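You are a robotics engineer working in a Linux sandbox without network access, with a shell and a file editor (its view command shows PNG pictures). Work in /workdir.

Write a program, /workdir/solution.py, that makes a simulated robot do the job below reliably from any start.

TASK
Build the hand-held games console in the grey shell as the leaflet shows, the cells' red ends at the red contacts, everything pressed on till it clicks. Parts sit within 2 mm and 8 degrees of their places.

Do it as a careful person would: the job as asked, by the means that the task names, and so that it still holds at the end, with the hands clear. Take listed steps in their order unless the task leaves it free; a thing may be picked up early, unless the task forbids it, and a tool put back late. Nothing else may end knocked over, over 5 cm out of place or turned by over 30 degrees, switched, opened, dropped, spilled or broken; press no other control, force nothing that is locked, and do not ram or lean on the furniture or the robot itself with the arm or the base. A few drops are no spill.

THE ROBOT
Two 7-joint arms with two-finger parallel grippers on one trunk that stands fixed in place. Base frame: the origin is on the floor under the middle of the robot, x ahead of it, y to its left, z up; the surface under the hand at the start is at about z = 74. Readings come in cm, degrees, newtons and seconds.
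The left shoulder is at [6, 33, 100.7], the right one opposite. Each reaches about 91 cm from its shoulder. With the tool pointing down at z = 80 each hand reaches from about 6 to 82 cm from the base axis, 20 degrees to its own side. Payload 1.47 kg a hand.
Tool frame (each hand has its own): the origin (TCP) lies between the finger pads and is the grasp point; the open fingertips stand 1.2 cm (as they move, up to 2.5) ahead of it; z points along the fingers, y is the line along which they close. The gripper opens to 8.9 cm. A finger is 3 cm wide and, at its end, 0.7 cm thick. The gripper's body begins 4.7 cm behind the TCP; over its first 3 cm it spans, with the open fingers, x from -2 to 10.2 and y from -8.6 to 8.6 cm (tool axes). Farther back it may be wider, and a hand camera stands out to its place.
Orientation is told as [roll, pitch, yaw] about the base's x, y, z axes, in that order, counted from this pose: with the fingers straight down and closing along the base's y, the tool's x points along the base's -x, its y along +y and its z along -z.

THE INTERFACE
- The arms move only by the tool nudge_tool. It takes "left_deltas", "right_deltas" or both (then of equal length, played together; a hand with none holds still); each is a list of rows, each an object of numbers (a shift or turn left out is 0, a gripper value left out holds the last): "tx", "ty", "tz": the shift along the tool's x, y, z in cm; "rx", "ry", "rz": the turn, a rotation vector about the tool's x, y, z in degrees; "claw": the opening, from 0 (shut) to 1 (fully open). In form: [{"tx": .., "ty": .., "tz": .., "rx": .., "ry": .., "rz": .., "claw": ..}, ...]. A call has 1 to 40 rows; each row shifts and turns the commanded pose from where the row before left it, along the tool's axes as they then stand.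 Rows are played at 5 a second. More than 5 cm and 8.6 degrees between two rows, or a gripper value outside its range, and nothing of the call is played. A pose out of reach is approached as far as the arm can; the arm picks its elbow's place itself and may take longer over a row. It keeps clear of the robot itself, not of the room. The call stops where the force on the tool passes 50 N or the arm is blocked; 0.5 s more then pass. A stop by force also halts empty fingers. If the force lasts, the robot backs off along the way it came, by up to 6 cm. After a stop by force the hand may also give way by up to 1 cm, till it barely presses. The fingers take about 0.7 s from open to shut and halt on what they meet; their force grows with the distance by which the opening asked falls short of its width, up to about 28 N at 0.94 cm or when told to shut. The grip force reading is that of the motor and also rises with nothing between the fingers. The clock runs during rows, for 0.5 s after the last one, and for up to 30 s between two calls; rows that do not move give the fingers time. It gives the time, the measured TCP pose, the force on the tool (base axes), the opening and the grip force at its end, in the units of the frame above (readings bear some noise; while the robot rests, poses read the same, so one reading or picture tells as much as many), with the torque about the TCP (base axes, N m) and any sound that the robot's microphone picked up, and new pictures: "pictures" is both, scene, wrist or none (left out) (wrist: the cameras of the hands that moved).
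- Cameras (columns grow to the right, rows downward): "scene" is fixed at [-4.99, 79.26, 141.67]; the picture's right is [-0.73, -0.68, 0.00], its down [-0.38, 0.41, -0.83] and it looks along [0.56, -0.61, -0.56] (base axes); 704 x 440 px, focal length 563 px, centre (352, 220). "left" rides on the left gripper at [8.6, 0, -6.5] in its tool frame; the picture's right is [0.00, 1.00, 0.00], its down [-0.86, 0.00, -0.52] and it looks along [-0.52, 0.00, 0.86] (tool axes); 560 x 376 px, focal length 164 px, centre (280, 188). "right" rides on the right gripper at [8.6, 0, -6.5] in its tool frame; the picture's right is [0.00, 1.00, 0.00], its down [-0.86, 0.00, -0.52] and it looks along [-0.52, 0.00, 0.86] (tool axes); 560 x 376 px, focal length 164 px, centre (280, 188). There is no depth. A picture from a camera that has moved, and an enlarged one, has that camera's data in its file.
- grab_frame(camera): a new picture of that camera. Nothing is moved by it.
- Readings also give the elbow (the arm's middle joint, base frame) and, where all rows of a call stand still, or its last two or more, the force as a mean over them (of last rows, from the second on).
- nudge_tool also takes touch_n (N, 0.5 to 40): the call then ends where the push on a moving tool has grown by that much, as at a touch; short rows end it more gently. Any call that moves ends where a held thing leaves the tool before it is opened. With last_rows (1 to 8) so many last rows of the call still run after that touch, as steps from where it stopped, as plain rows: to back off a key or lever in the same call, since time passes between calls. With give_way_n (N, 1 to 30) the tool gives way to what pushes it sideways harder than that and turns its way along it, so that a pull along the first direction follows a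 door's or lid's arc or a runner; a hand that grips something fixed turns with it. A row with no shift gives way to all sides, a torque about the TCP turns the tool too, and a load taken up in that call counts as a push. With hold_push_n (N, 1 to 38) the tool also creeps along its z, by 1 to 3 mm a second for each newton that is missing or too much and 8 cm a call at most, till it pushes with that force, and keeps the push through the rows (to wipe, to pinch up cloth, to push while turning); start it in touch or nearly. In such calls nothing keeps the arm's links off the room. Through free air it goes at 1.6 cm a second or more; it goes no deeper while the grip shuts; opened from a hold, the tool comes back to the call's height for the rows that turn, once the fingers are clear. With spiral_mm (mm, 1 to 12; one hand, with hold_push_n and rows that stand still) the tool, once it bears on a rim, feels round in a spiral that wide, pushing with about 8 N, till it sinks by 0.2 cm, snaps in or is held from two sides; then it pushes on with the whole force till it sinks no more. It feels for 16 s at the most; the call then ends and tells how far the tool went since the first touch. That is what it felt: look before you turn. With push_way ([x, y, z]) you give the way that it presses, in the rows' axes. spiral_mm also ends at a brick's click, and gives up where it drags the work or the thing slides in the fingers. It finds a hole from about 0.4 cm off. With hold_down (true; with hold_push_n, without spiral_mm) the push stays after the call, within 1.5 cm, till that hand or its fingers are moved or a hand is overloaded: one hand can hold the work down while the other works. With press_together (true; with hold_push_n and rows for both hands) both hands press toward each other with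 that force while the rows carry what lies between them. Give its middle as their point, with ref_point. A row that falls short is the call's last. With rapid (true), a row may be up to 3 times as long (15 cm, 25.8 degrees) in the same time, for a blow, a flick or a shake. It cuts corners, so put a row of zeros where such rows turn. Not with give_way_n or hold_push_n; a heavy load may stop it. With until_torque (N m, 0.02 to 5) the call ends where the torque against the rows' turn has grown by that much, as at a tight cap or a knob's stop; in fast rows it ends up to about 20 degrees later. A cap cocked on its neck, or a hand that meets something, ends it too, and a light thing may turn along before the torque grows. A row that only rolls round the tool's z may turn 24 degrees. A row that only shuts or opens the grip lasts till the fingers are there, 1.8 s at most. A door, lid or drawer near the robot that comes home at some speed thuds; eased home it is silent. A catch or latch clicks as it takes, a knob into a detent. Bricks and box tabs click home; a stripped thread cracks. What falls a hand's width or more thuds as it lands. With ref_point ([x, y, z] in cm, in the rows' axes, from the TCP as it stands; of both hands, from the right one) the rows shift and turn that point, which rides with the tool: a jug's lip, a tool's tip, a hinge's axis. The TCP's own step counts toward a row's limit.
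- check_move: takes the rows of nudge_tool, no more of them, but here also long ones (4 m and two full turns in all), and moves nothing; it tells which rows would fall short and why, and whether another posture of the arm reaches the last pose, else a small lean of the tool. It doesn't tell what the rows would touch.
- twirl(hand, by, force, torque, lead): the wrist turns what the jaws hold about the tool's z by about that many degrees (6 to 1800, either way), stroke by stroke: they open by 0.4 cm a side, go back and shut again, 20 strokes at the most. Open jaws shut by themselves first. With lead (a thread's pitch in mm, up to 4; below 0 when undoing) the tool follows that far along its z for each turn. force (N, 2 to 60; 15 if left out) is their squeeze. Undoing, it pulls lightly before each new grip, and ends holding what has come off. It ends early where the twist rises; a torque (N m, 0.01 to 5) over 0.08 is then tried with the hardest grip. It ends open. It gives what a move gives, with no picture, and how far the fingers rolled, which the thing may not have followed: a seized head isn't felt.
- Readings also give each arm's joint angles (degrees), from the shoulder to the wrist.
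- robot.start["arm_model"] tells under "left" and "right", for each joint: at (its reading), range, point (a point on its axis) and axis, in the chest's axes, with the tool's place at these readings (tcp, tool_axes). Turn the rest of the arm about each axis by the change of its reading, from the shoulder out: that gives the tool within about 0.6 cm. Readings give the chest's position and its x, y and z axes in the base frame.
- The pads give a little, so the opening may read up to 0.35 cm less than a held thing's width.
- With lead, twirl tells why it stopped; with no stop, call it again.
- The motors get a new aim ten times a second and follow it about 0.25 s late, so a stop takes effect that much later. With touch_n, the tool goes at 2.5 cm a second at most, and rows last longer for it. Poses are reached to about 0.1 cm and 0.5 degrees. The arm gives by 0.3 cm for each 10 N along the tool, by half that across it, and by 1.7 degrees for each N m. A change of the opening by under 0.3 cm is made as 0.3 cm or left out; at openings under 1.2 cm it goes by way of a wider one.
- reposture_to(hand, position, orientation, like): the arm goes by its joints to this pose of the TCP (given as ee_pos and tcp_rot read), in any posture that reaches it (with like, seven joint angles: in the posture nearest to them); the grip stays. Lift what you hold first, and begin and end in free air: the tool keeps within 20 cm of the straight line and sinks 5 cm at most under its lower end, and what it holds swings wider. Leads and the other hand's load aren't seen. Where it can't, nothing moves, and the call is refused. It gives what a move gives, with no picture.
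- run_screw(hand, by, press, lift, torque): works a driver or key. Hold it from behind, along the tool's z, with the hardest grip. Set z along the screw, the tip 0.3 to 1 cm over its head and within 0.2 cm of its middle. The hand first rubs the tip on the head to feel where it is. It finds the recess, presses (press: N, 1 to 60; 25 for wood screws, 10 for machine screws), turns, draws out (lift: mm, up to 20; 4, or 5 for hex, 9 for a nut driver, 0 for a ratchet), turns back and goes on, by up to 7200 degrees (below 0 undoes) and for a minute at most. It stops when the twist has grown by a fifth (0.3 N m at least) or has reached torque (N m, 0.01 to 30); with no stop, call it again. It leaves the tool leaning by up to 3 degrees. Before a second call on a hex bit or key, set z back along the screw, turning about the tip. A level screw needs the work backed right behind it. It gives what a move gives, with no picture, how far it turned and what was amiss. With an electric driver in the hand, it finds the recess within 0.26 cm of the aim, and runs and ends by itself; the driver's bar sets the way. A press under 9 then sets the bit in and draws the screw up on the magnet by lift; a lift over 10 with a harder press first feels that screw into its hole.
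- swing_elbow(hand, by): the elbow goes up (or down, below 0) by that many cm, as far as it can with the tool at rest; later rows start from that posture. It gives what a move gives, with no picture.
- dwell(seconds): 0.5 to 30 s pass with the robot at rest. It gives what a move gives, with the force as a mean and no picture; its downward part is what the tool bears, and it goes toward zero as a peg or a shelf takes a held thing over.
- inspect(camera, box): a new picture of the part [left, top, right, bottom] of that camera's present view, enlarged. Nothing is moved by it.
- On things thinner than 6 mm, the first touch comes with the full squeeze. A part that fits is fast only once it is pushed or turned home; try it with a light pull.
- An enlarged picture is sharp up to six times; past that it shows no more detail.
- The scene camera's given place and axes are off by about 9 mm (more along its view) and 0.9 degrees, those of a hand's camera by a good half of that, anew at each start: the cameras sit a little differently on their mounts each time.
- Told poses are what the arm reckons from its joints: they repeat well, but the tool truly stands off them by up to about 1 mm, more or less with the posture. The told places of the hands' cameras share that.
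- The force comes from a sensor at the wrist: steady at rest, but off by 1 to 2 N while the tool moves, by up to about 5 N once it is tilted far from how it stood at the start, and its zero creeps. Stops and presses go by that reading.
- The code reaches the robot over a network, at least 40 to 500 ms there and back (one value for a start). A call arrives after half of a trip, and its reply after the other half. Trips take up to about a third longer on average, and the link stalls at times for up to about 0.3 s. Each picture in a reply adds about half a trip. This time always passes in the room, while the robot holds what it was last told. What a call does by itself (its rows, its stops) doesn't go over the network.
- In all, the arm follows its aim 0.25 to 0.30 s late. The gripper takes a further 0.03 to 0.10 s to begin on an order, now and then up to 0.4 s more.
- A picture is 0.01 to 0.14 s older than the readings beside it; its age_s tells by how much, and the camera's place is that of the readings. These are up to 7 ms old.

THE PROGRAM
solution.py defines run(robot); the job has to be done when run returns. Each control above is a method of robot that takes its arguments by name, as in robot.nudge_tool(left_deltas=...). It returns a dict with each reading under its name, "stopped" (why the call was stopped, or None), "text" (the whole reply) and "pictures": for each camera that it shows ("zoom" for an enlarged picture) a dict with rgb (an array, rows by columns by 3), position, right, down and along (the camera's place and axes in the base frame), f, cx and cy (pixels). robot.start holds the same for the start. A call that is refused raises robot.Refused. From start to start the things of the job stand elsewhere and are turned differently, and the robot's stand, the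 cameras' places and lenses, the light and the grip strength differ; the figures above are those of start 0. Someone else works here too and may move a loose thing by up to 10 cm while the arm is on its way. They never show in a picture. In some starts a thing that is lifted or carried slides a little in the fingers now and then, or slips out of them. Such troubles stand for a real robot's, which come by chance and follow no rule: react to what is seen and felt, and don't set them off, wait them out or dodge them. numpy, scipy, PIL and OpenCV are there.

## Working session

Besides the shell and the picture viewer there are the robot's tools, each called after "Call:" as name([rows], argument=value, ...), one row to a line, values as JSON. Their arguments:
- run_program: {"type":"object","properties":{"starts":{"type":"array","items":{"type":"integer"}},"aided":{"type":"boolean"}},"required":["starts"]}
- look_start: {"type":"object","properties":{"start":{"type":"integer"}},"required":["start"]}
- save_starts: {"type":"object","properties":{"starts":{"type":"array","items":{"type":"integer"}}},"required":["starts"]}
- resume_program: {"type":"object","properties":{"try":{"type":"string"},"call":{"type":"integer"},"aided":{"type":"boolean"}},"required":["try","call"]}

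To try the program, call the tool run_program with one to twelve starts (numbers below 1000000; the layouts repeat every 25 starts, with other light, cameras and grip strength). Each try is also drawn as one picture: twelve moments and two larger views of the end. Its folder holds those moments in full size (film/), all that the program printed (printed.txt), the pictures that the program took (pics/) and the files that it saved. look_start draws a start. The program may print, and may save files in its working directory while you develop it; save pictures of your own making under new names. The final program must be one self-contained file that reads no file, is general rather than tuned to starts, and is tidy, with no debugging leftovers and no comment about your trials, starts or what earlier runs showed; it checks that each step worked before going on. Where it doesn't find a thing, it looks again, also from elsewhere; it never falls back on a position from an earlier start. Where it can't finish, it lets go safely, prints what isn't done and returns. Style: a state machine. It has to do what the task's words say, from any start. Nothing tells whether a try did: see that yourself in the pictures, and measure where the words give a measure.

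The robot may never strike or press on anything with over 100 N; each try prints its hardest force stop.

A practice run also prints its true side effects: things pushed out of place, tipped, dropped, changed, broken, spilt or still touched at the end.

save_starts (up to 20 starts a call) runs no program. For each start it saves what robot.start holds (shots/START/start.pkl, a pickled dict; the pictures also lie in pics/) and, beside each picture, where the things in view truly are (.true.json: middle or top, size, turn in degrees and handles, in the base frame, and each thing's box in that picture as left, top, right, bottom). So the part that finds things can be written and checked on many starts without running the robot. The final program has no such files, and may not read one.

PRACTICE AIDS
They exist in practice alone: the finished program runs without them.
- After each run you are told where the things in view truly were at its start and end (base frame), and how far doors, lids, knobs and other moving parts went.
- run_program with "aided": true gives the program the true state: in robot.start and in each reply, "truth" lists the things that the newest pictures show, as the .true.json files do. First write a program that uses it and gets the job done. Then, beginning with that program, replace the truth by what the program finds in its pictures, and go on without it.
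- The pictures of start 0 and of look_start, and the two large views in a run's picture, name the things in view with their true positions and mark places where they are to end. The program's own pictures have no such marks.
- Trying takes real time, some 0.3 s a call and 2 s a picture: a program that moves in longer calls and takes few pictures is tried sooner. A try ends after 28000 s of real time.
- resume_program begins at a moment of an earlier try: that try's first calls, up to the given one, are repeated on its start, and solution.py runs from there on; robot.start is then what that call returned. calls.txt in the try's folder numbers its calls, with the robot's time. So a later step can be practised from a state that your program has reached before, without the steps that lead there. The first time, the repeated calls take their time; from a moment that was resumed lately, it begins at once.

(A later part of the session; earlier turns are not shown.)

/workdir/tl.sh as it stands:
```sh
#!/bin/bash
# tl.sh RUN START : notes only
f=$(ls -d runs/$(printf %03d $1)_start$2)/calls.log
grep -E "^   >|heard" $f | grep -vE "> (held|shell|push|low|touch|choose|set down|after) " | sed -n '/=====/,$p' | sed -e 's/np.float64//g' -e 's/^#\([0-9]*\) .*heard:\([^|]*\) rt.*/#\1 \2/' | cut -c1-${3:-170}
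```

```bash
cd /workdir; ./tl.sh 14 4 | grep -v "relocate [a-z]* \[" | sed -n '/white key/,$p' | grep -vE "^   > [a-z]+ (upright|lying|inverted) (True|False)" | cut -c1-130 | head -90
```

```text
   > ===== white key board stage left 1.9
   > ===== white key board seat left 2.1
   > TORTURE DROP white key board any [-12.09 -1.11 4.93 | -0.2 -0.1 -17.6]
   > DROPPED white
   > search level white False upright [30.48 -0.90 74.00 | -0.0 -0.0 15.6]
   > search white False upright [30.48 -0.90 74.00 | -0.0 -0.0 15.6]
   > TRUTH white key board [30.5, -0.9, 75.3] 15.0 0 [74.0, 76.7]
   > ===== white key board stage right 0.8
   > ===== white key board seat right 0.6
   > ===== purple key board seat right 1.2
   > TORTURE DROP purple key board seat [8.49 -0.12 3.71 | -0.0 0.1 0.1]
   > DROPPED purple
   > search level purple True upright [51.40 7.90 74.00 | 0.0 0.0 19.4]
   > perched purple ((0.56), 0.72) [51.40 7.90 76.40 | 0.0 0.0 19.4]
   > search purple False upright [51.42 7.82 76.85 | -0.1 -6.8 19.7]
   > TRUTH purple key board [51.3, 7.9, 78.1] 20.0 9 [76.2, 80.0]
   > ===== purple key board stage left 0.3
   > relocate perched purple 0.67
   > ===== purple key board seat left 0.6
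   > ===== yellow button stage right 0.1
   > ===== yellow button stage right 0.0
   > ===== yellow button seat right 0.6
   > TORTURE DROP yellow button seat [7.63 -2.07 5.87 | -0.1 0.0 -89.9]
   > DROPPED yellow
   > search level yellow True upright [51.74 5.93 74.00 | 0.0 0.0 -69.5]
   > perched yellow ((0.47), 0.69) [51.74 5.93 76.85 | 0.0 0.0 -69.5]
   > search yellow False inverted [51.28 6.37 76.30 | 12.4 13.6 -1.3]
   > TRUTH yellow button [51.7, 5.9, 77.8] 149.0 0 [76.9, 78.8]
   > ===== yellow button stage left 2.1
   > relocate perched yellow 0.45
   > search level yellow True inverted [51.14 6.38 76.30 | 12.7 14.8 -1.2]
   > perched yellow ((0.48), 0.67) [51.61 5.96 78.62 | -1.7 -164.2 -18.4]
   > search yellow False inverted [51.81 6.01 75.83 | 4.6 -3.6 -0.1]
   > TRUTH yellow button [51.7, 5.9, 77.8] 149.0 0 [76.9, 78.8]
   > MAKE ROOM
   > ===== shell left
   > search level yellow True inverted [51.81 6.01 75.83 | 4.6 -3.6 -0.1]
   > perched yellow ((0.48), 0.67) [51.69 5.86 78.72 | 0.2 176.3 7.1]
   > search yellow False upright [44.18 11.66 77.00 | -0.7 -2.1 0.9]
   > TRUTH yellow button [44.1, 11.6, 77.8] -142.0 0 [76.9, 78.8]
   > ===== yellow button stage left 0.3
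   > relocate perched yellow 0.71
   > ===== yellow button seat left 0.5
#359  snap
   > ===== red button stage left 0.7
   > ===== red button seat left 1.0
   > TORTURE DROP red button seat [9.33 -0.66 5.86 | 0.1 0.1 135.2]
   > DROPPED red
   > search level red True upright [42.88 13.40 74.00 | -0.0 -0.0 -134.7]
   > perched red ((0.54), 0.75) [42.88 13.40 76.85 | -0.0 -0.0 -134.7]
   > search red False inverted [42.86 13.45 76.02 | -1.9 -3.5 0.2]
   > TRUTH red button [42.7, 13.5, 77.8] 38.0 0 [76.9, 78.8]
   > ===== red button stage right 4.6
   > relocate perched red 0.42
   > search level red True inverted [42.79 13.46 76.02 | -2.7 -3.0 0.1]
   > perched red ((0.53), 0.74) [42.69 13.55 78.73 | -0.2 177.0 -4.2]
   > search red False upright [42.71 13.46 76.94 | 0.5 0.6 0.0]
   > TRUTH red button [42.7, 13.5, 77.8] 38.0 0 [76.9, 78.8]
   > ===== red button stage left 0.9
   > relocate perched red 0.67
   > ===== red button seat left 1.0
   > GRASP FAILED 2.8 [0.03 0.01 -1.59 | -0.5 -0.0 0.4]
   > ===== red button seat left 0.9
   > ===== red button stage left 0.6
   > ===== red button stage left 0.1
   > ===== red button seat left 1.0
   > ===== red button stage left 0.1
   > ===== red button seat left 0.9
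   > ===== red button stage left 0.6
   > ===== red button stage left 0.1
   > ===== red button seat left 1.0
   > ===== red button stage left 0.1
   > ===== red button seat left 0.9
   > GRASP FAILED 2.72 [-0.07 0.03 -1.62 | -0.3 -0.1 -0.4]
   > ===== red button seat left 1.0
   > ===== red button stage left 0.6
   > ===== red button stage left 0.1
   > ===== red button seat left 1.0
   > ===== red button stage left 0.1
   > ===== red button seat left 1.0
   > GRASP FAILED 2.72 [-0.04 0.00 -1.63 | 0.0 0.3 -0.2]
   > ===== red button seat left 1.0
   > ===== red button stage left 0.1
   > ===== red button seat left 1.0
   > GRASP FAILED 2.72 [0.07 0.02 -1.62 | -0.1 -0.1 0.1]
   > ===== red button seat left 1.0
   > GRASP FAILED 2.72 [-0.11 0.04 -1.64 | -0.2 -0.3 -0.1]
   > ===== red button seat left 1.1
```

```bash
cd /workdir && for s in 10 7; do echo "--- $s"; ./tl.sh 14 $s | grep -v "relocate [a-z]* \[" | sed -n '/white key/,$p' | grep -vE "^   > [a-z]+ (upright|lying|inverted) (True|False)|DROPPED|search level .* True" | sed -e 's/^   > //' -e 's/TRUTH [a-z ]*/T /' -e 's/TORTURE //' -e 's/search [a-z]* False/S/' -e 's/relocate perched [a-z]*/rp/'| cut -c1-110 | tr '\n' ';' | sed 's/;DROP/\nDROP/g' | cut -c1-1100; echo; done
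```

```text
--- 10
===== white key board seat left 0.8
DROP white key board any [-4.61 1.55 4.92 | 0.0 0.2 -24.8];perched white ((0.6), 0.7) [46.73 14.24 76.40 | 0.0 0.0 161.4];S upright [47.94 11.92 77.06 | 11.8 -0.7 162.2];T [48.0, 11.9, 78.2] 162.0 8 [76.5, 80.0];===== white key board stage left 0.4;rp 0.72;===== white key board seat left 0.5;===== purple key board seat right 1.2
DROP purple key board seat [8.62 0.05 3.77 | -0.0 0.0 0.2];perched purple ((0.48), 0.65) [34.19 11.85 76.40 | -0.0 -0.0 -172.8];S upright [34.44 11.86 76.71 | -0.9 0.1 -173.4];T [34.3, 11.9, 77.6] -173.0 0 [76.3, 79.0];===== purple key board stage left 0.3;rp 0.6;===== purple key board seat left 0.7;===== yellow button stage right 0.1;===== yellow button stage right 1.8;===== yellow button seat right 0.8
DROP yellow button seat [7.76 -2.33 4.33 | 0.0 0.0 119.9];search level yellow False lying [32.18 19.53 74.00 | -0.0 -0.0 -79.4];S lying [32.18 19.53 74.00 | -0.0 -0.0 -79.4];T [32.0, 19.6, 74.7] -168.0 97 [73.7, 75.8];===== yellow button stage left 0.2;===== yellow button seat left 0.5;#411 t655.2 nudge {'touch_n': 3} l n5 [35.14, 14.08, 80.1] [-0.5, -0.2, -143.9] F[0.2, -0.1, -0.6] g1.28/28 J3;===== red button stage right 0.3;===== red button seat right 1.3
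DROP red button any [5.37 3.09 5.84 | -0.1 -0.2 113.1];perched red ((0.54), 0.72) [35.58 10.04 76.85 | 0.0 0.0 -60.8];S upright [37.98 9.25 76.93 | 1.9 4.2 -0.0];T [37.9, 9.3, 77.6] 127.0 0 [76.6, 78.5];===== red button stage left 0.3;rp 0.78;===== red button seat left 0.9;#482 t758.2 nudge {'touch_n': 3} l n6 [33.54, 12.54, 80.16] [0.6, -0.1, -143.8] F[0.1, -0.1, -0.8] g1.28/28 J3;===== direction pad seat left 0.6
DROP direction pad any [-1.88 -2.39 5.85 | -0.3 0.2 153.6];search level pad False lying [42.17 18.46 74.00 | -0.0 0.0 22.3];S lying [42.17 18.46 74.00 | -0.0 0.0 22.3];T [42.1, 18.5, 75.5] -59.0 105 [73.1, 77.8];===== direction pad stage left 0.3;===== direction pad seat left 0.6;#536  snap;===== orange grip cover rake left 7.3;search level orange False upright [73.91 48.63 74.00 | 0.0 0.0 -117.4];S upright [73.91 48.63 74.00 | 0.0 0.0 -117.4];T [73.8, 48.6, 75.0] -118.0 0 [74.0, 75.9];===== orange grip cover seat left 0.8
DROP orange grip cover seat [-8.52 0.20 5.98 | 0.1 -0.3 0.0];perched orange ((0.65), 0.78) [51.65 13.63 76.40 | -0.0 -0.0 -173.2];S upright [51.56 13.78 76.35 | -2.4 -1.1 -173.8];T [51.5, 13.8, 77.4] -174.0 0 [76.4, 78.3];===== orange grip cover stage left 0.2;rp 0.7;===== orange grip cover seat left 0.4;#597  snap;===== cream grip cover rake right 5.5;search level cream False upright [73.45 -27.79 74.00 | -0.0 0.0 27.7];S upright [73.45 -27.79 74.00 | -0.0 0.0 27.7];T [73.4, -27.6, 75.0] 28.0 0 [74.0, 75.9];T [58.4, 40.9, 74.5] -127.0 0 [74.0, 75.0];===== cream grip cover seat right 1.0
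DROP cream grip cover seat [8.35 -0.18 7.47 | 0.2 -0.2 -0.1];perched cream ((0.56), 0.82) [34.88 12.14 76.40 | -0.0 -0.0 -173.7];S upright [34.64 11.78 77.08 | -1.5 5.5 -166.7];T [34.6, 11.8, 77.9] -167.0 5 [76.6, 79.2];T [58.4, 40.9, 74.5] -127.0 0 [74.0, 75.0];===== cream grip cover stage left 0.2;rp 0.88;===== cream grip cover seat left 0.7;#661  snap;===== screen cover rake left 5.6;search level screen False upright [71.77 20.65 74.00 | -0.0 0.0 71.1];S upright [71.77 20.65 74.00 | -0.0 0.0 71.1];T [71.7, 20.7, 75.0] -109.0 0 [74.0, 75.9];===== screen cover seat left 0.4
DROP screen cover seat [-0.16 1.74 5.28 | 0.5 -0.5 179.6];search level screen False upright [22.01 1.68 74.00 | 0.0 0.0 90.2];S upright [22.01 1.68 74.00 | 0.0 0.0 90.2];T [43.5, 11.1, 77.4] -174.0 0 [76.4, 78.3];===== screen cover seat left 0.8;perched screen None [22.01 1.68 76.40 | 0.0 0.0 90.2];search screen True upright [22.01 1.68 74.00 | 0.0 0.0 90.2];T [43.5, 11.1, 77.4] -174.0 0 [76.4, 78.3];perched screen None [22.01 1.68 76.40 | 0.0 0.0 90.2];search screen True upright [22.01 1.68 74.00 | 0.0 0.0 90.2];T [43.5, 11.1, 77.4] -174.0 0 [76.4, 78.3];MAKE ROOM;===== shell left;perched screen None [22.01 1.68 76.40 | 0.0 0.0 90.2];search screen True upright [22.01 1.68 74.00 | 0.0 0.0 90.2];T [45.9, 2.2, 77.4] 180.0 0 [76.4, 78.3];perched screen None [22.01 1.68 76.40 | 0.0 0.0 90.2];search screen True upright [22.01 1.68 74.00 | 0.0 0.0 90.2];T [45.9, 2.2, 77.4] 180.0 0 [76.4, 78.3];MAKE ROOM;

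--- 7
===== white key board seat left 1.1
DROP white key board seat [-8.45 0.12 5.27 | -0.1 -0.1 0.1];perched white ((0.64), 0.76) [50.91 2.29 76.40 | 0.0 0.0 168.6];S upright [50.99 2.37 76.42 | -2.1 -0.8 168.9];T [51.0, 2.4, 77.6] 169.0 0 [76.3, 79.0];===== white key board stage right 0.4;rp 0.66;===== white key board seat right 0.7;===== purple key board stage right 2.8;===== purple key board seat right 0.8
DROP purple key board any [3.40 -3.14 5.80 | -0.0 -0.0 33.2];search level purple False upright [40.27 10.48 74.00 | -0.0 0.0 -136.9];perched purple ((0.55), 0.69) [39.93 9.72 76.40 | -0.0 -0.0 -158.4];S upright [40.27 10.50 74.00 | -0.0 -0.0 -137.2];T [40.3, 10.6, 75.3] -137.0 0 [74.0, 76.7];===== purple key board stage left 2.6;===== purple key board seat left 0.7;===== yellow button stage right 0.4;===== yellow button seat right 0.8
DROP yellow button any [-0.16 2.64 5.85 | 0.2 0.1 -26.3];perched yellow ((0.49), 0.66) [44.92 2.78 76.85 | 0.0 0.0 142.4];S upright [42.49 1.44 78.05 | 0.4 3.5 0.6];T [42.5, 1.5, 78.8] -57.0 0 [77.9, 79.8];===== yellow button stage right 0.2;rp 0.68;===== yellow button seat right 0.7;#323  snap;===== red button stage right 0.3;===== red button seat right 1.1
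DROP red button seat [9.37 -0.72 4.41 | 0.1 -0.0 0.0];perched red ((0.5), 0.69) [33.80 6.73 76.85 | 0.0 0.0 168.7];S inverted [33.82 6.62 75.65 | 1.4 -1.7 0.1];T [33.8, 6.7, 77.8] -18.0 0 [76.9, 78.8];MAKE ROOM;===== shell right;perched red None [33.77 6.57 78.73 | -0.1 178.3 2.2];search red True inverted [33.82 6.62 75.65 | 1.4 -1.7 0.1];T [45.0, 13.3, 77.8] -86.0 0 [76.9, 78.8];===== red button stage left 1.0;perched red ((0.56), 0.79) [43.58 15.83 77.70 | -82.3 68.9 72.8];S upright [44.98 13.26 76.93 | -0.7 1.0 0.3];T [45.0, 13.3, 77.8] -86.0 0 [76.9, 78.8];===== red button stage left 0.7;rp 0.79;===== red button seat left 1.0;#465  snap;===== direction pad seat left 2.1
DROP direction pad any [12.36 -1.20 5.92 | 0.0 0.3 -73.7];search level pad False lying [42.06 23.74 74.00 | 0.0 -0.0 27.0];S lying [42.06 23.74 74.00 | 0.0 -0.0 27.0];T [42.0, 23.8, 75.5] -71.0 105 [73.1, 77.8];===== direction pad stage left 0.1;===== direction pad seat left 1.0;===== direction pad seat left 1.0;#522 t921.8 nudge {'hold_push_n': 10, 'spiral_mm': 2} l n5 [49.06, -4.27, 80.01] [0.0, -0.3, 9.0] F[0.1, 0.6, ;spiral [-0.04 0.00 0.03 | -0.1 -0.0 0.1];===== orange grip cover seat left 1.3
DROP orange grip cover seat [-8.57 -0.08 5.99 | 0.1 -0.1 0.0];perched orange ((0.69), 0.82) [47.60 -4.63 76.40 | 0.0 0.0 99.4];S upright [47.51 -4.51 76.35 | 2.0 -0.7 99.7];T [47.5, -4.5, 77.4] 100.0 0 [76.4, 78.3];===== orange grip cover stage right 0.2;rp 0.78;===== orange grip cover seat right 0.6;#573  snap;===== cream grip cover seat right 0.8
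DROP cream grip cover any [1.42 -2.88 5.83 | 0.2 0.1 15.8];search level cream False upright [48.80 5.08 74.00 | -0.0 0.0 143.0];perched cream ((0.66), 0.79) [47.79 7.12 76.40 | 0.0 0.0 115.9];S upright [47.88 5.47 76.15 | 25.2 20.4 126.7];T [48.3, 5.6, 77.0] 127.0 26 [73.8, 80.2];T [53.8, 42.0, 74.5] -90.0 0 [74.0, 75.0];===== cream grip cover stage left 0.4;rp 0.9;===== cream grip cover seat left 0.5;#624  snap;===== screen cover rake right 6.6;search level screen False upright [70.32 -9.09 74.00 | 0.0 -0.0 87.4];S upright [70.32 -9.09 74.00 | 0.0 -0.0 87.4];T [70.4, -9.1, 75.0] -92.0 0 [74.0, 75.9];===== screen cover seat right 0.6
DROP screen cover seat [-0.04 1.70 6.76 | -0.1 -0.1 -0.2];search level screen False upright [16.97 10.78 74.00 | 0.0 0.0 89.8];S upright [16.97 10.78 74.00 | 0.0 0.0 89.8];T [44.5, 3.5, 77.4] -80.0 0 [76.4, 78.3];===== screen cover seat left 0.7;perched screen None [16.97 10.78 76.40 | 0.0 0.0 89.8];search screen True upright [16.97 10.78 74.00 | 0.0 0.0 89.8];T [44.5, 3.5, 77.4] -80.0 0 [76.4, 78.3];===== screen cover seat left 0.5;MISHAP row 11 steps farther than a row can; nothing moved;===== screen cover seat right 1.1;NOT AT GOAL [10.39 14.01 89.  ] [13.25 13.38 88.97];perched screen None [16.68 19.88 76.40 | 0.0 -0.0 89.5];search screen True upright [16.68 19.88 74.00 | 0.0 -0.0 89.5];T [44.5, 3.5, 77.4] -80.0 0 [76.4, 78.3];===== screen cover seat left 1.3;perched screen None [17.04 58.29 76.40 | 0.0 -0.0 90.9];search screen True upright [17.04 58.29 74.00 | 0.0 -0.0 90.9];T [44.5, 3.5, 77.4] -80.0 0 [76.4, 78.3];MAKE ROOM;===== shell right;perched screen None [17.04 58.29 76.40 | 0.0 -0.0 90.9];search screen True upright [17.04 58.29 74.00 | 0.0 -0.0 90.9];T [40.3, 3.8, 77.4]
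```

```bash
cd /workdir; ls; cat mk.sh; wc -l src/* dev/*.py; cat dev/full.py; grep -n "# DEV" src/* | head -50
```

```text
__pycache__
cal006.pkl
dev
dims.py
dims2.py
elb.py
ins.py
lay.py
lib.py
mk.sh
mont.py
ortho.py
pics
poses006.pkl
poses006b.pkl
rectv.py
runs
shots
showshots.py
sift.py
sl.sh
solution.py
src
src_v1
start0
t.py
t2.py
t3.py
tl.sh
v
#!/bin/bash
cd /workdir; cat src/[0-8]*.py dev/log.py $1 > solution.py; python -m py_compile solution.py
    10 src/00_head.py
    38 src/10_geom.py
    96 src/20_body.py
   146 src/30_parts.py
   133 src/40_fit.py
   200 src/45_find.py
   217 src/50_arm.py
   184 src/60_bench.py
   211 src/65_plan.py
   476 src/70_job.py
    18 dev/dimfit.py
    20 dev/e1.py
    21 dev/e2.py
    39 dev/e3.py
    47 dev/e4.py
    11 dev/e5.py
    11 dev/e6.py
     3 dev/ed.py
     1 dev/full.py
    35 dev/kin.py
    47 dev/log.py
    26 dev/m0.py
    30 dev/t_plan.py
    16 dev/t_survey.py
    48 dev/torture.py
    50 dev/xlib.py
  2134 total
def go(robot): Job(robot).run()
src/50_arm.py:197:        self.robot.log.append(("view", self.side, (view.pose, self.pose, self.gap, self.table)))  # DEV
src/70_job.py:31:        self.note = robot.note  # DEV
src/70_job.py:40:                self.note("DROPPED", self.thing.name)  # DEV
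src/70_job.py:43:                self.note("MISHAP", sys.exc_info()[1])  # DEV
src/70_job.py:85:            self.note("NOT AT GOAL", goal[:3, 3], hand.pose[:3, 3])  # DEV
src/70_job.py:111:            self.note("relocate perched", thing.name, round(found.score, 2))  # DEV
src/70_job.py:119:        self.note("relocate", thing.name, [(s.stance[0], round(s.score, 2), round(s.edge, 2)) for s in options], show(inv(thing.base) @ found.base))  # DEV
src/70_job.py:132:        self.note("held", thing.name, round(found.score, 2), found.count, show(slid))  # DEV
src/70_job.py:141:            self.note("shell", round(found.score, 2), found.count, show(inv(self.seat()) @ found.pose @ inv(bench.shell.base) @ self.seat()))  # DEV
src/70_job.py:185:        for t in bench.things: self.note(t.name, t.stance, t.lost, None if t.base is None else show(t.base))  # DEV
src/70_job.py:199:        self.note("search level", thing.name, thing.lost, thing.stance, None if thing.base is None else show(thing.base))  # DEV
src/70_job.py:202:            self.note("perched", thing.name, s and (round(s.score, 2), round(s.edge, 2)), show(hints[0]))  # DEV
src/70_job.py:203:        self.note("search", thing.name, thing.lost, thing.stance, None if thing.base is None else show(thing.base))  # DEV
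src/70_job.py:227:            self.note("===== shell", self.plan and self.plan.hand.side)  # DEV
src/70_job.py:254:        self.note("=====", self.steps[0].title, "seat" if self.like is not None else "stage" if self.plan.grip else "rake", self.plan.hand.side, round(self.plan.cost, 1))  # DEV
src/70_job.py:259:        self.note("MAKE ROOM")  # DEV
src/70_job.py:284:            self.note("GRASP FAILED", hand.gap, show(inv(goal) @ hand.pose))  # DEV
src/70_job.py:317:        self.note("set down at", hand.pose[2, 3] - goal[2, 3])  # DEV
src/70_job.py:337:        self.note("PUT ASIDE", plan and show(plan.goal))  # DEV
src/70_job.py:370:    def report(self, what):  # DEV
src/70_job.py:371:        self.note(what, show(inv(self.seat() @ self.like) @ self.hand.pose @ self.hand.load.base))  # DEV
src/70_job.py:377:        self.report("touch")  # DEV
src/70_job.py:379:        self.report("push 6")  # DEV
src/70_job.py:382:            self.report("spiral")  # DEV
src/70_job.py:391:                self.report("push %d" % force)  # DEV
src/70_job.py:393:        self.report("push 2")  # DEV
src/70_job.py:402:        self.note("BACK OFF")  # DEV
src/70_job.py:414:        self.report("low")  # DEV
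src/70_job.py:427:        self.note("touch", show(inv(tool) @ hand.pose))  # DEV
src/70_job.py:431:                self.note("push %d" % force, show(inv(tool) @ hand.pose))  # DEV
src/70_job.py:444:        self.note("after", round(found.score, 2), found.count, show(off))  # DEV
src/70_job.py:455:        self.note("UNSEATED")  # DEV
```

```bash
cd /workdir; cat src/70_job.py
```

```text
# ---------------------------------------------------------------- the job

TABLE_LEVEL, HOVER, PATIENCE = 74.0, 4.0, 70
PARKS = {"left": (42, 48), "right": (44, -32)}
LANES = {"left": (8, 38), "right": (-20,)}
STATIONS = ((42, 0), (53, 10), (66, 26))


def station(x, y, lean=0):
    return shift(x, y, TABLE_LEVEL + 23 - lean / 10) @ spin("y", -lean) @ spin("z", 180) @ DOWN


def raised(pose, height):
    return shift(z=height) @ pose


class Job:
    """The state machine. Each state is a method that returns the next state."""

    def __init__(self, robot):
        self.hands = [Hand(robot, "right"), Hand(robot, "left")]
        self.bench = Bench(TABLE_LEVEL)
        self.planner = Planner(self.bench, self.hands)
        self.steps, self.shell_set = list(STEPS), False
        self.thing, self.plan, self.hand = None, None, self.hands[0]
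        self.like = None        # which of its like turns the part takes on its seat; None while it is only being moved
        self.effort = self.surveys = self.misses = self.regrips = 0
        self.made_room = False
        self.note = robot.note  # DEV

    def run(self):
        state = self.survey
        while state:
            self.effort += 1
            try:
                state = state() if self.effort < PATIENCE else self.give_up()
            except Dropped:
                self.note("DROPPED", self.thing.name)  # DEV
                state = self.note_fall
            except Mishap:
                self.note("MISHAP", sys.exc_info()[1])  # DEV
                state = self.recover

    def progress(self):
        self.effort = self.surveys = self.regrips = 0
        self.made_room = False
        self.planner.failed.clear()

    # ------------------------------------------------------------ moving

    def go(self, hand, goal, gap=None):
        """Takes the hand up, across and down to a pose, low if it holds a part, and round the leaflet if need be."""
        bench, load = self.bench, hand.load
        points, blocks, floor = gripper_points(max(hand.gap, gap or 0)), bench.fence(load and load.thing), 6.0
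        if load:
            points, floor = np.vstack([points, carry(load.base @ load.thing.rest, load.thing.kind.hull)]), 3.0

        def lifted(pose, height):
            return hand.chain.within_reach(raised(pose, max(0, TABLE_LEVEL + height - carry(pose, points)[:, 2].min())))

        def clear(pose, room=0.3):
            at = carry(pose, points)
            return at[:, 2].min() > TABLE_LEVEL + floor and distances(at, blocks).min() > room and bench.clears(at)

        def routes():
            for inward, height in itertools.product(((), (0,), (1,), (0, 1)), floor + np.array([0.9, 2.5, 4, 7])):
                ends = [lifted(hand.pose, height), lifted(goal, height)]
                nearer = [hand.chain.join(np.r_[min(T[0, 3], 55), T[1:3, 3]], np.zeros(3), hand.chain.split(T)[1]) for T in ends]
                yield [ends[0], *(lifted(nearer[k], height) for k in inward), ends[1]]

        if not hand.near(goal, 2.5, 12):
            route = next((stops for stops in routes() if all(clear(pose, 1.2) for a, b in zip(stops, stops[1:]) for pose in hand.line(a, b, 2, 20))),
                         [lifted(hand.pose, 14), lifted(goal, 14)])
            if not hand.near(route[0], 0.3, 1):
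                hand.move(route[0], 1.2)
            for stop in route[1:]:
                hand.swing(stop, clear)
        if not hand.near(goal, 0.3, 1.5):
            hand.move(goal, 1.0, gap)
        elif gap is not None and abs(gap - hand.gap) > 0.2:
            hand.grip(gap)
        if not hand.near(goal, 0.6, 3):
            self.note("NOT AT GOAL", goal[:3, 3], hand.pose[:3, 3])  # DEV

    def park(self, hand):
        if norm(hand.pose[:3, 3] - station(*PARKS[hand.side])[:3, 3]) > 2:
            self.go(hand, station(*PARKS[hand.side]))

    def use(self, hand):
        """Makes this the working hand and takes the other out of its way."""
        self.park(next(other for other in self.hands if other is not hand))
        self.hand = hand
        return hand

    def let_go(self, gap, rise=3.0):
        self.hand.load = None
        self.hand.grip(gap)
        self.hand.move(self.hand.chain.within_reach(raised(self.hand.pose, rise)), 0.75)

    # ------------------------------------------------------------ seeing

    def relocate(self):
        """Finds the part to be taken again in a close picture; tells whether it is there."""
        thing, kind = self.thing, self.bench.looks(self.thing)
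        view = self.hand.look(carry(thing.base @ thing.rest, kind.hull), 1.6)
        if self.bench.perched(thing):
            found = fit([view], kind.body, thing.base @ thing.rest, thing.base, (0.3, 0.3, 0, 0, 0, 3), (0.5, 0.5, 0.1, 2, 2, 4))
            thing.base = found.pose @ inv(thing.rest)
            self.note("relocate perched", thing.name, round(found.score, 2))  # DEV
            return found.score > 0.48
        starts = [(thing.stance, thing.base), (thing.stance, thing.base @ spin("z", 180))][:1 + (kind.period(thing.stance) == 360)]
        starts += [(stance, base) for stance in thing.stances for base in placings(view, kind, stance, thing.base[:3, 3], 1.5)]
        if thing.name == "cell":
            starts = [(stance, raised(base, TABLE_LEVEL + self.bench.bed(base) - base[2, 3])) for stance, base in starts]
        options = [trace(view, kind, *start) for start in starts]
        found = max(options, key=lambda s: s.score * s.edge)
        self.note("relocate", thing.name, [(s.stance[0], round(s.score, 2), round(s.edge, 2)) for s in options], show(inv(thing.base) @ found.base))  # DEV
        if found.score < 0.55 or found.edge < 0.42:
            return False
        turn, period = heading((inv(thing.base) @ found.base)[:3, 0]), kind.period(found.stance)
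        thing.stance, thing.base = found.stance, found.base @ spin("z", -period * round(turn / period) if period else -turn)
        return True

    def measure_hold(self, view):
        """Measures where the part sits between the fingers; tells whether it is still held as it was taken."""
        hand, thing = self.hand, self.thing
        pivot, square = hand.pose @ shift(z=tip_reach(hand.gap) - 0.6), bool(thing.kind.period(thing.stance))
        found = fit([view], thing.kind.body, hand.carried(), pivot, (0.5, 0.15, 0, 0, 3, 1.5 * square), (0.5, 0.1, 0.01, 0, 0.5, 1.5 * square))
        slid = inv(pivot) @ found.pose @ inv(hand.carried()) @ pivot
        self.note("held", thing.name, round(found.score, 2), found.count, show(slid))  # DEV
        hand.load = hand.load._replace(base=inv(hand.pose) @ found.pose @ inv(thing.rest))
        return found.score > 0.5 and abs(slid[0, 3]) < 0.2 and abs(slid[0, 2]) < 0.035

    def measure_shell(self, view, span, blinds):
        """Measures the assembly round the present seat; tells whether it shows where it is expected."""
        bench, body = self.bench, self.bench.looks(self.bench.shell).body
        for reach in (span, 1.5):
            found = fit([view], body, bench.shell.base, self.seat(), (reach, reach, 0, 0, 0, 5 * reach), (1, 1, 0, 0, 0, 5), blinds)
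            self.note("shell", round(found.score, 2), found.count, show(inv(self.seat()) @ found.pose @ inv(bench.shell.base) @ self.seat()))  # DEV
            if found.score > 0.36:
                bench.place_shell(found.pose)
                return True
        return False

    def seat(self):
        return self.bench.named(self.steps[0].parent).base @ self.steps[0].seat

    def over_seat(self, thing):
        off = inv(self.seat()) @ thing.base
        return norm(off[:2, 3]) < 0.9 and off[0, 0] > 0.95

    def round_seat(self):
        """Points that a picture of the present seat should hold."""
        half = max(4.0, self.thing.kind.radius + 1.5)
        return carry(self.seat(), np.vstack([np.c_[half * CORNERS, np.zeros(4)], carry(self.thing.rest, self.thing.kind.hull)]))

    def seated_tool(self):
        """The tool's pose once the held part is on its seat."""
        return self.seat() @ self.like @ inv(self.hand.load.base)

    def height(self):
        """How far the held part is above its seat."""
        return self.hand.pose[2, 3] - self.seated_tool()[2, 3]

    # ------------------------------------------------------------ states: finding things

    def survey(self):
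        """Looks over the whole table, each time from other places."""
        bench, views = self.bench, []
        back, aside = ((0, 0), (4, 6), (2, -5))[self.surveys % 3]
        self.surveys += 1
        for hand in self.hands:
            for lane, y in enumerate(LANES[self.use(hand).side]):
                for x, lean in STATIONS[::-1 if lane else 1]:
                    self.go(hand, station(x - back, y + aside, lean), FULL_GAP)
                    if not hand.calibrated:
                        hand.calibrate()
                    if hand.table is None:
                        hand.table = table_hue(hand.snap((116, 0, 444, 220)))
                    views.append(hand.snap((95, 0, 465, 248)))
        bench.find(views, [bench.shell] * bench.shell.lost + bench.loose())
        bench.chart(views)
        for t in bench.things: self.note(t.name, t.stance, t.lost, None if t.base is None else show(t.base))  # DEV
        missing = any(thing.lost for thing in bench.things if thing.name != "rest")
        return self.survey if missing and self.surveys < 2 else self.choose

    def search(self):
        """Looks for a lost thing round where it was, on the table and on top of other things."""
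        bench, thing, views = self.bench, self.thing, []
        for side in (-5, 5) if thing.base is not None else ():
            hand, pose = self.planner.lookout(sorted(self.hands, key=lambda h: h is not self.hand), thing.base[:3, 3], side)
            if hand:
                self.go(self.use(hand), pose, FULL_GAP)
                views.append(hand.look(carry(frame(thing.base[:3, 3]), np.c_[13 * CORNERS, np.zeros(4)])))
        hints = [shift(z=self.seat()[2, 3] + height - thing.base[2, 3]) @ thing.base @ thing.rest for height in (0.1, 0.7)] if len(views) == 2 else []
        bench.find(views, [thing])
        self.note("search level", thing.name, thing.lost, thing.stance, None if thing.base is None else show(thing.base))  # DEV
        if hints and thing is not bench.shell and (thing.lost or bench.crowded(thing)):
            s = bench.find_perched(views, thing, hints)
            self.note("perched", thing.name, s and (round(s.score, 2), round(s.edge, 2)), show(hints[0]))  # DEV
        self.note("search", thing.name, thing.lost, thing.stance, None if thing.base is None else show(thing.base))  # DEV
        if not thing.lost:
            return self.choose
        return self.survey if self.surveys < 2 + self.made_room else self.make_room

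    def note_fall(self):
        """The held part has slipped out: it is lost somewhere below the hand, in any stance."""
        hand, thing = self.hand, self.thing
        thing.base = self.bench.levelled(hand.pose @ hand.load.base)
        thing.lost, thing.stances, hand.load = True, list(thing.kind.stances), None
        return self.choose

    # ------------------------------------------------------------ states: taking and moving things

    def choose(self):
        """Decides what is done next, with which hand and which grip."""
        bench, planner = self.bench, self.planner
        if not self.steps:
            return self.finish
        self.thing, self.like, self.misses = bench.shell, None, 0
        if bench.shell.lost:
            return self.search
        if not self.shell_set:
            self.plan = planner.shell_plan()
            self.note("===== shell", self.plan and self.plan.hand.side)  # DEV
            if self.plan:
                return self.approach
            self.shell_set = True
        parts, options = [thing for thing in bench.loose() if thing.name == self.steps[0].kind], []
        for self.thing in parts:
            if self.thing.lost and (self.thing.base is not None or all(part.lost for part in parts)):
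                return self.search
        for thing in (part for part in parts if not part.lost):
            seatings = planner.seatings(thing, self.seat())
            plan = planner.direct(thing, thing.base, seatings) if thing.stance == thing.mounting and not bench.perched(thing) else None
            options.append((-1 if bench.perched(thing) else plan.cost if plan else math.inf, thing, plan, seatings))
        _, thing, plan, seatings = min(options, key=lambda option: option[0])
        self.thing = thing
        if not seatings:
            return self.make_room
        if thing.name == "cell" and self.over_seat(thing) and len(planner.failed) < 2:
            (hand, turn), (cost, goal) = min(seatings.items(), key=lambda item: item[1][0])
            self.plan = Plan(cost, hand, GRIPS["cell"], holding(GRIPS["cell"], turn), 0, goal)
            return self.press_cell
        if plan:
            self.like = inv(self.seat()) @ plan.goal
        elif thing.stance != thing.mounting:
            plan = planner.tipping(thing, thing.base)
        self.plan = plan or cheapest([planner.staging(thing, seatings), planner.raking(thing)])
        if not self.plan:
            return self.make_room
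        self.note("=====", self.steps[0].title, "seat" if self.like is not None else "stage" if self.plan.grip else "rake", self.plan.hand.side, round(self.plan.cost, 1))  # DEV
        return self.approach if self.plan.grip else self.rake

    def make_room(self):
        """A part can't be found, taken or seated as things stand: the shell is moved, once in a step."""
        self.note("MAKE ROOM")  # DEV
        if self.made_room or self.bench.shell.lost:
            return self.give_up
        self.made_room, self.shell_set, self.thing.lost = True, False, True
        return self.choose

    def approach(self):
        """Brings the open fingers over the part and checks that it lies as planned for."""
        thing, hand = self.thing, self.use(self.plan.hand)
        before, stance = thing.base, thing.stance
        self.go(hand, hand.chain.within_reach(before @ shift(z=HOVER) @ self.plan.hold), self.plan.gap)
        thing.lost = not self.relocate()
        if thing is self.bench.shell:
            self.bench.place_shell(thing.base)
        moved = norm(thing.base[:3, 3] - before[:3, 3]) > 0.8 or angle_between(thing.base, before) > 8 or thing.stance != stance
        return self.choose if thing.lost or moved else self.grasp

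    def grasp(self):
        thing, plan, hand = self.thing, self.plan, self.hand
        goal = thing.base @ plan.hold
        hand.move(thing.base @ shift(z=2.6) @ plan.hold, 0.5)
        hand.move(goal, 0.45, touch_n=6)
        if hand.near(goal, 0.35, 3):
            hand.grip(0)
        if not hand.near(goal, 0.5, 3) or abs(hand.gap - plan.grip.width) > 0.4:
            self.note("GRASP FAILED", hand.gap, show(inv(goal) @ hand.pose))  # DEV
            self.planner.failed.append((hand, goal))
            self.let_go(plan.gap)
            return self.choose
        base = inv(hand.pose) @ thing.base
        base[1, 3] = inv(plan.hold)[1, 3]
        hand.load = Load(thing, base, hand.gap)
        hand.move(hand.chain.within_reach(thing.base @ shift(z=1.5) @ inv(base)), 0.75)
        return self.set_down if self.like is None else self.align

    def rake(self):
        """Puts the fingertips down behind a far part and draws it nearer."""
        thing, plan, hand = self.thing, self.plan, self.use(self.plan.hand)
        start = thing.base @ plan.hold
        self.go(hand, hand.chain.within_reach(raised(start, HOVER)), plan.gap)
        hand.move(start, 0.45, touch_n=4)
        if hand.near(start, 0.5, 3):
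            hand.move(plan.goal @ plan.hold, 0.5, touch_n=8)
            thing.base = hand.pose @ inv(plan.hold)
            thing.base = shift(*thing.base[:2, 3], TABLE_LEVEL)
            hand.move(shift(*(start[:3, 3] - hand.pose[:3, 3]) / 5) @ hand.pose, 0.7)
        self.planner.failed.append((hand, start))
        thing.lost = True
        return self.choose

    def set_down(self):
        """Sets the held part on the table; where something is in the way, the place is given up."""
        thing, plan, hand = self.thing, self.plan, self.hand
        goal = plan.goal @ inv(hand.load.base)
        self.go(hand, raised(goal, 3.5))
        hand.move(raised(goal, 0.8), 0.5, touch_n=4)
        if hand.near(raised(goal, 0.8), 0.4, 3):
            hand.move(raised(goal, -0.4), 0.2, touch_n=3)
        self.note("set down at", hand.pose[2, 3] - goal[2, 3])  # DEV
        if hand.pose[2, 3] > goal[2, 3] + 1.3:
            self.planner.failed.append((hand, goal))
            return self.put_aside
        pose = hand.carried()
        self.let_go(plan.gap)
        thing.stance, base = thing.kind.standing(pose)
        thing.base = self.bench.levelled(base)
        if thing is self.bench.shell:
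            self.bench.place_shell(thing.base)
            self.shell_set = True
        return self.choose

    def put_aside(self):
        """Picks a free place nearby for the held part, so that it can be taken anew."""
        hand = self.hand
        held = self.plan._replace(hold=inv(hand.load.base))
        plans = itertools.islice(self.planner.landings(self.thing, held, hand.pose[:2, 3]), 25)
        plan = cheapest(p._replace(cost=self.planner.cost(hand, p.goal @ p.hold, p.gap, self.bench.blocks(self.thing))
                                   + angle_between(p.goal @ p.hold, hand.pose) / 200) for p in plans)
        self.note("PUT ASIDE", plan and show(plan.goal))  # DEV
        if not plan:
            return self.give_up
        self.plan = plan
        return self.set_down

    def recover(self):
        """After a blocked or refused move: rises clear and starts the step anew."""
        hand = self.hand
        hand.move(hand.chain.within_reach(raised(hand.pose, 3)), 0.5, touch_n=15)
        if self.plan:
            self.planner.failed += [(hand, base @ self.plan.hold) for base in (self.thing.base, self.plan.goal)]
        return self.put_aside if hand.load else self.choose if self.bench.inland.any() else self.survey

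    # ------------------------------------------------------------ states: building a part in

    def align(self):
        """Brings the held part over its seat by what the camera shows."""
        hand, entry = self.hand, self.steps[0].entry
        self.go(hand, raised(self.seated_tool(), entry + 2.5))
        for span, height in ((0.6, 1.0), (0.15, 0.15)):
            view = hand.look(np.vstack([carry(hand.carried(), self.thing.kind.hull), self.round_seat()]), 1.0)
            if not self.measure_hold(view) and self.regrips < 2:
                hand.play([{}])
                self.regrips += 1
                return self.put_aside
            if not self.measure_shell(view, span, [(self.thing.kind.body, hand.carried())]):
                self.bench.shell.lost = True
                return self.put_aside
            hand.move(raised(self.seated_tool(), entry + height), 0.35)
        hand.clicked = False
        return self.lay_cell if self.thing.name == "cell" else self.lower

    def report(self, what):  # DEV
        self.note(what, show(inv(self.seat() @ self.like) @ self.hand.pose @ self.hand.load.base))  # DEV

    def lower(self):
        """Lets the part down till it touches and eases it onto its pins or into its rim."""
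        hand = self.hand
        hand.move(raised(self.seated_tool(), -0.5), 0.25, touch_n=3)
        self.report("touch")  # DEV
        hand.push(6)
        self.report("push 6")  # DEV
        if not hand.clicked and 0.26 < self.height() < 1.1:
            hand.push(10, spiral_mm=2)
            self.report("spiral")  # DEV
        return self.press if hand.clicked or -0.35 < self.height() <= 0.26 else self.back_off

    def press(self):
        """Presses the part on till it clicks."""
        hand, step = self.hand, self.steps[0]
        for force in (14, 24, 34) if step.clicks else (14,):
            if not hand.clicked:
                hand.push(force)
                self.report("push %d" % force)  # DEV
        hand.push(2)
        self.report("push 2")  # DEV
        if step.clicks and not hand.clicked:
            return self.back_off
        self.let_go(hand.gap + 0.6, 3.5)
        return self.check

    def back_off(self):
        """The part didn't go home: lifts it off, to aim again or to take it anew."""
        hand = self.hand
        self.note("BACK OFF")  # DEV
        hand.move(raised(hand.pose, self.steps[0].entry + 2.5 - self.height()), 0.4)
        self.misses += 1
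        if self.misses < 2:
            return self.align
        self.planner.failed.append((hand, self.seated_tool()))
        return self.put_aside

    def lay_cell(self):
        """The fingers have no room beside a seated cell: it is laid on its clips and pressed in with the shut fingertips."""
        hand = self.hand
        hand.move(raised(self.seated_tool(), 1.25), 0.25, touch_n=3)
        self.report("low")  # DEV
        if self.height() > 1.5:
            return self.back_off
        self.let_go(2.25, 2.5)
        self.thing.base = raised(self.seat(), 0.6)
        return self.press_cell

    def press_cell(self):
        hand = self.use(self.plan.hand)
        tool = self.seat() @ holding(GRIPS["cell"]._replace(width=0, tip=1.82), heading(-self.plan.hold[:3, 0]))
        self.go(hand, raised(tool, 2.4), 0)
        hand.clicked = False
        hand.move(raised(tool, -0.3), 0.25, touch_n=3)
        self.note("touch", show(inv(tool) @ hand.pose))  # DEV
        for force in (13, 20):
            if not hand.clicked:
                hand.push(force)
                self.note("push %d" % force, show(inv(tool) @ hand.pose))  # DEV
        home = hand.clicked and hand.pose[2, 3] < tool[2, 3] + 0.25
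        hand.move(raised(hand.pose, 3.5), 0.7)
        return self.check if home else self.unseated

    def check(self):
        """Looks at the part on its seat. One that has clicked is home; a board has to show squarely on its pins."""
        thing, step, bench = self.thing, self.steps[0], self.bench
        view = self.hand.look(self.round_seat(), 0.5)
        self.measure_shell(view, 0.5, [(thing.kind.body, self.seat() @ thing.rest)])
        seat = self.seat()
        found = fit([view], thing.kind.body, seat @ thing.rest, seat, (0.3, 0.3, 0, 0, 0, 2), (0.5, 0.5, 0, 0, 0, 3))
        off = inv(seat) @ found.pose @ inv(thing.rest)
        self.note("after", round(found.score, 2), found.count, show(off))  # DEV
        if not step.clicks and (found.score < 0.33 or norm(off[:2, 3]) > 0.2 or abs(heading(off[:3, 0])) > 2):
            return self.unseated
        thing.fixed = inv(bench.shell.base) @ seat
        bench.place_shell(bench.shell.base)
        self.steps.pop(0)
        self.progress()
        return self.choose

    def unseated(self):
        """The part was let go of but isn't home: it has to be found and taken again."""
        self.note("UNSEATED")  # DEV
        self.planner.failed.append((self.hand, self.hand.pose))
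        self.thing.base, self.thing.lost = self.seat(), True
        return self.choose

    # ------------------------------------------------------------ states: ending

    def finish(self):
        for hand in self.hands:
            self.park(hand)
        print("The console is built.")

    def give_up(self):
        print("Not done:", ", ".join(step.title for step in self.steps))
        try:
            if self.hand.load:
                self.hand.move(raised(self.hand.pose, TABLE_LEVEL - self.hand.carried()[2, 3] - 1), 0.4, touch_n=3)
                self.let_go(self.hand.gap + 0.8)
            for hand in self.hands:
                self.park(hand)
        except Mishap as mishap:
            print("A hand could not be taken clear:", mishap)
```

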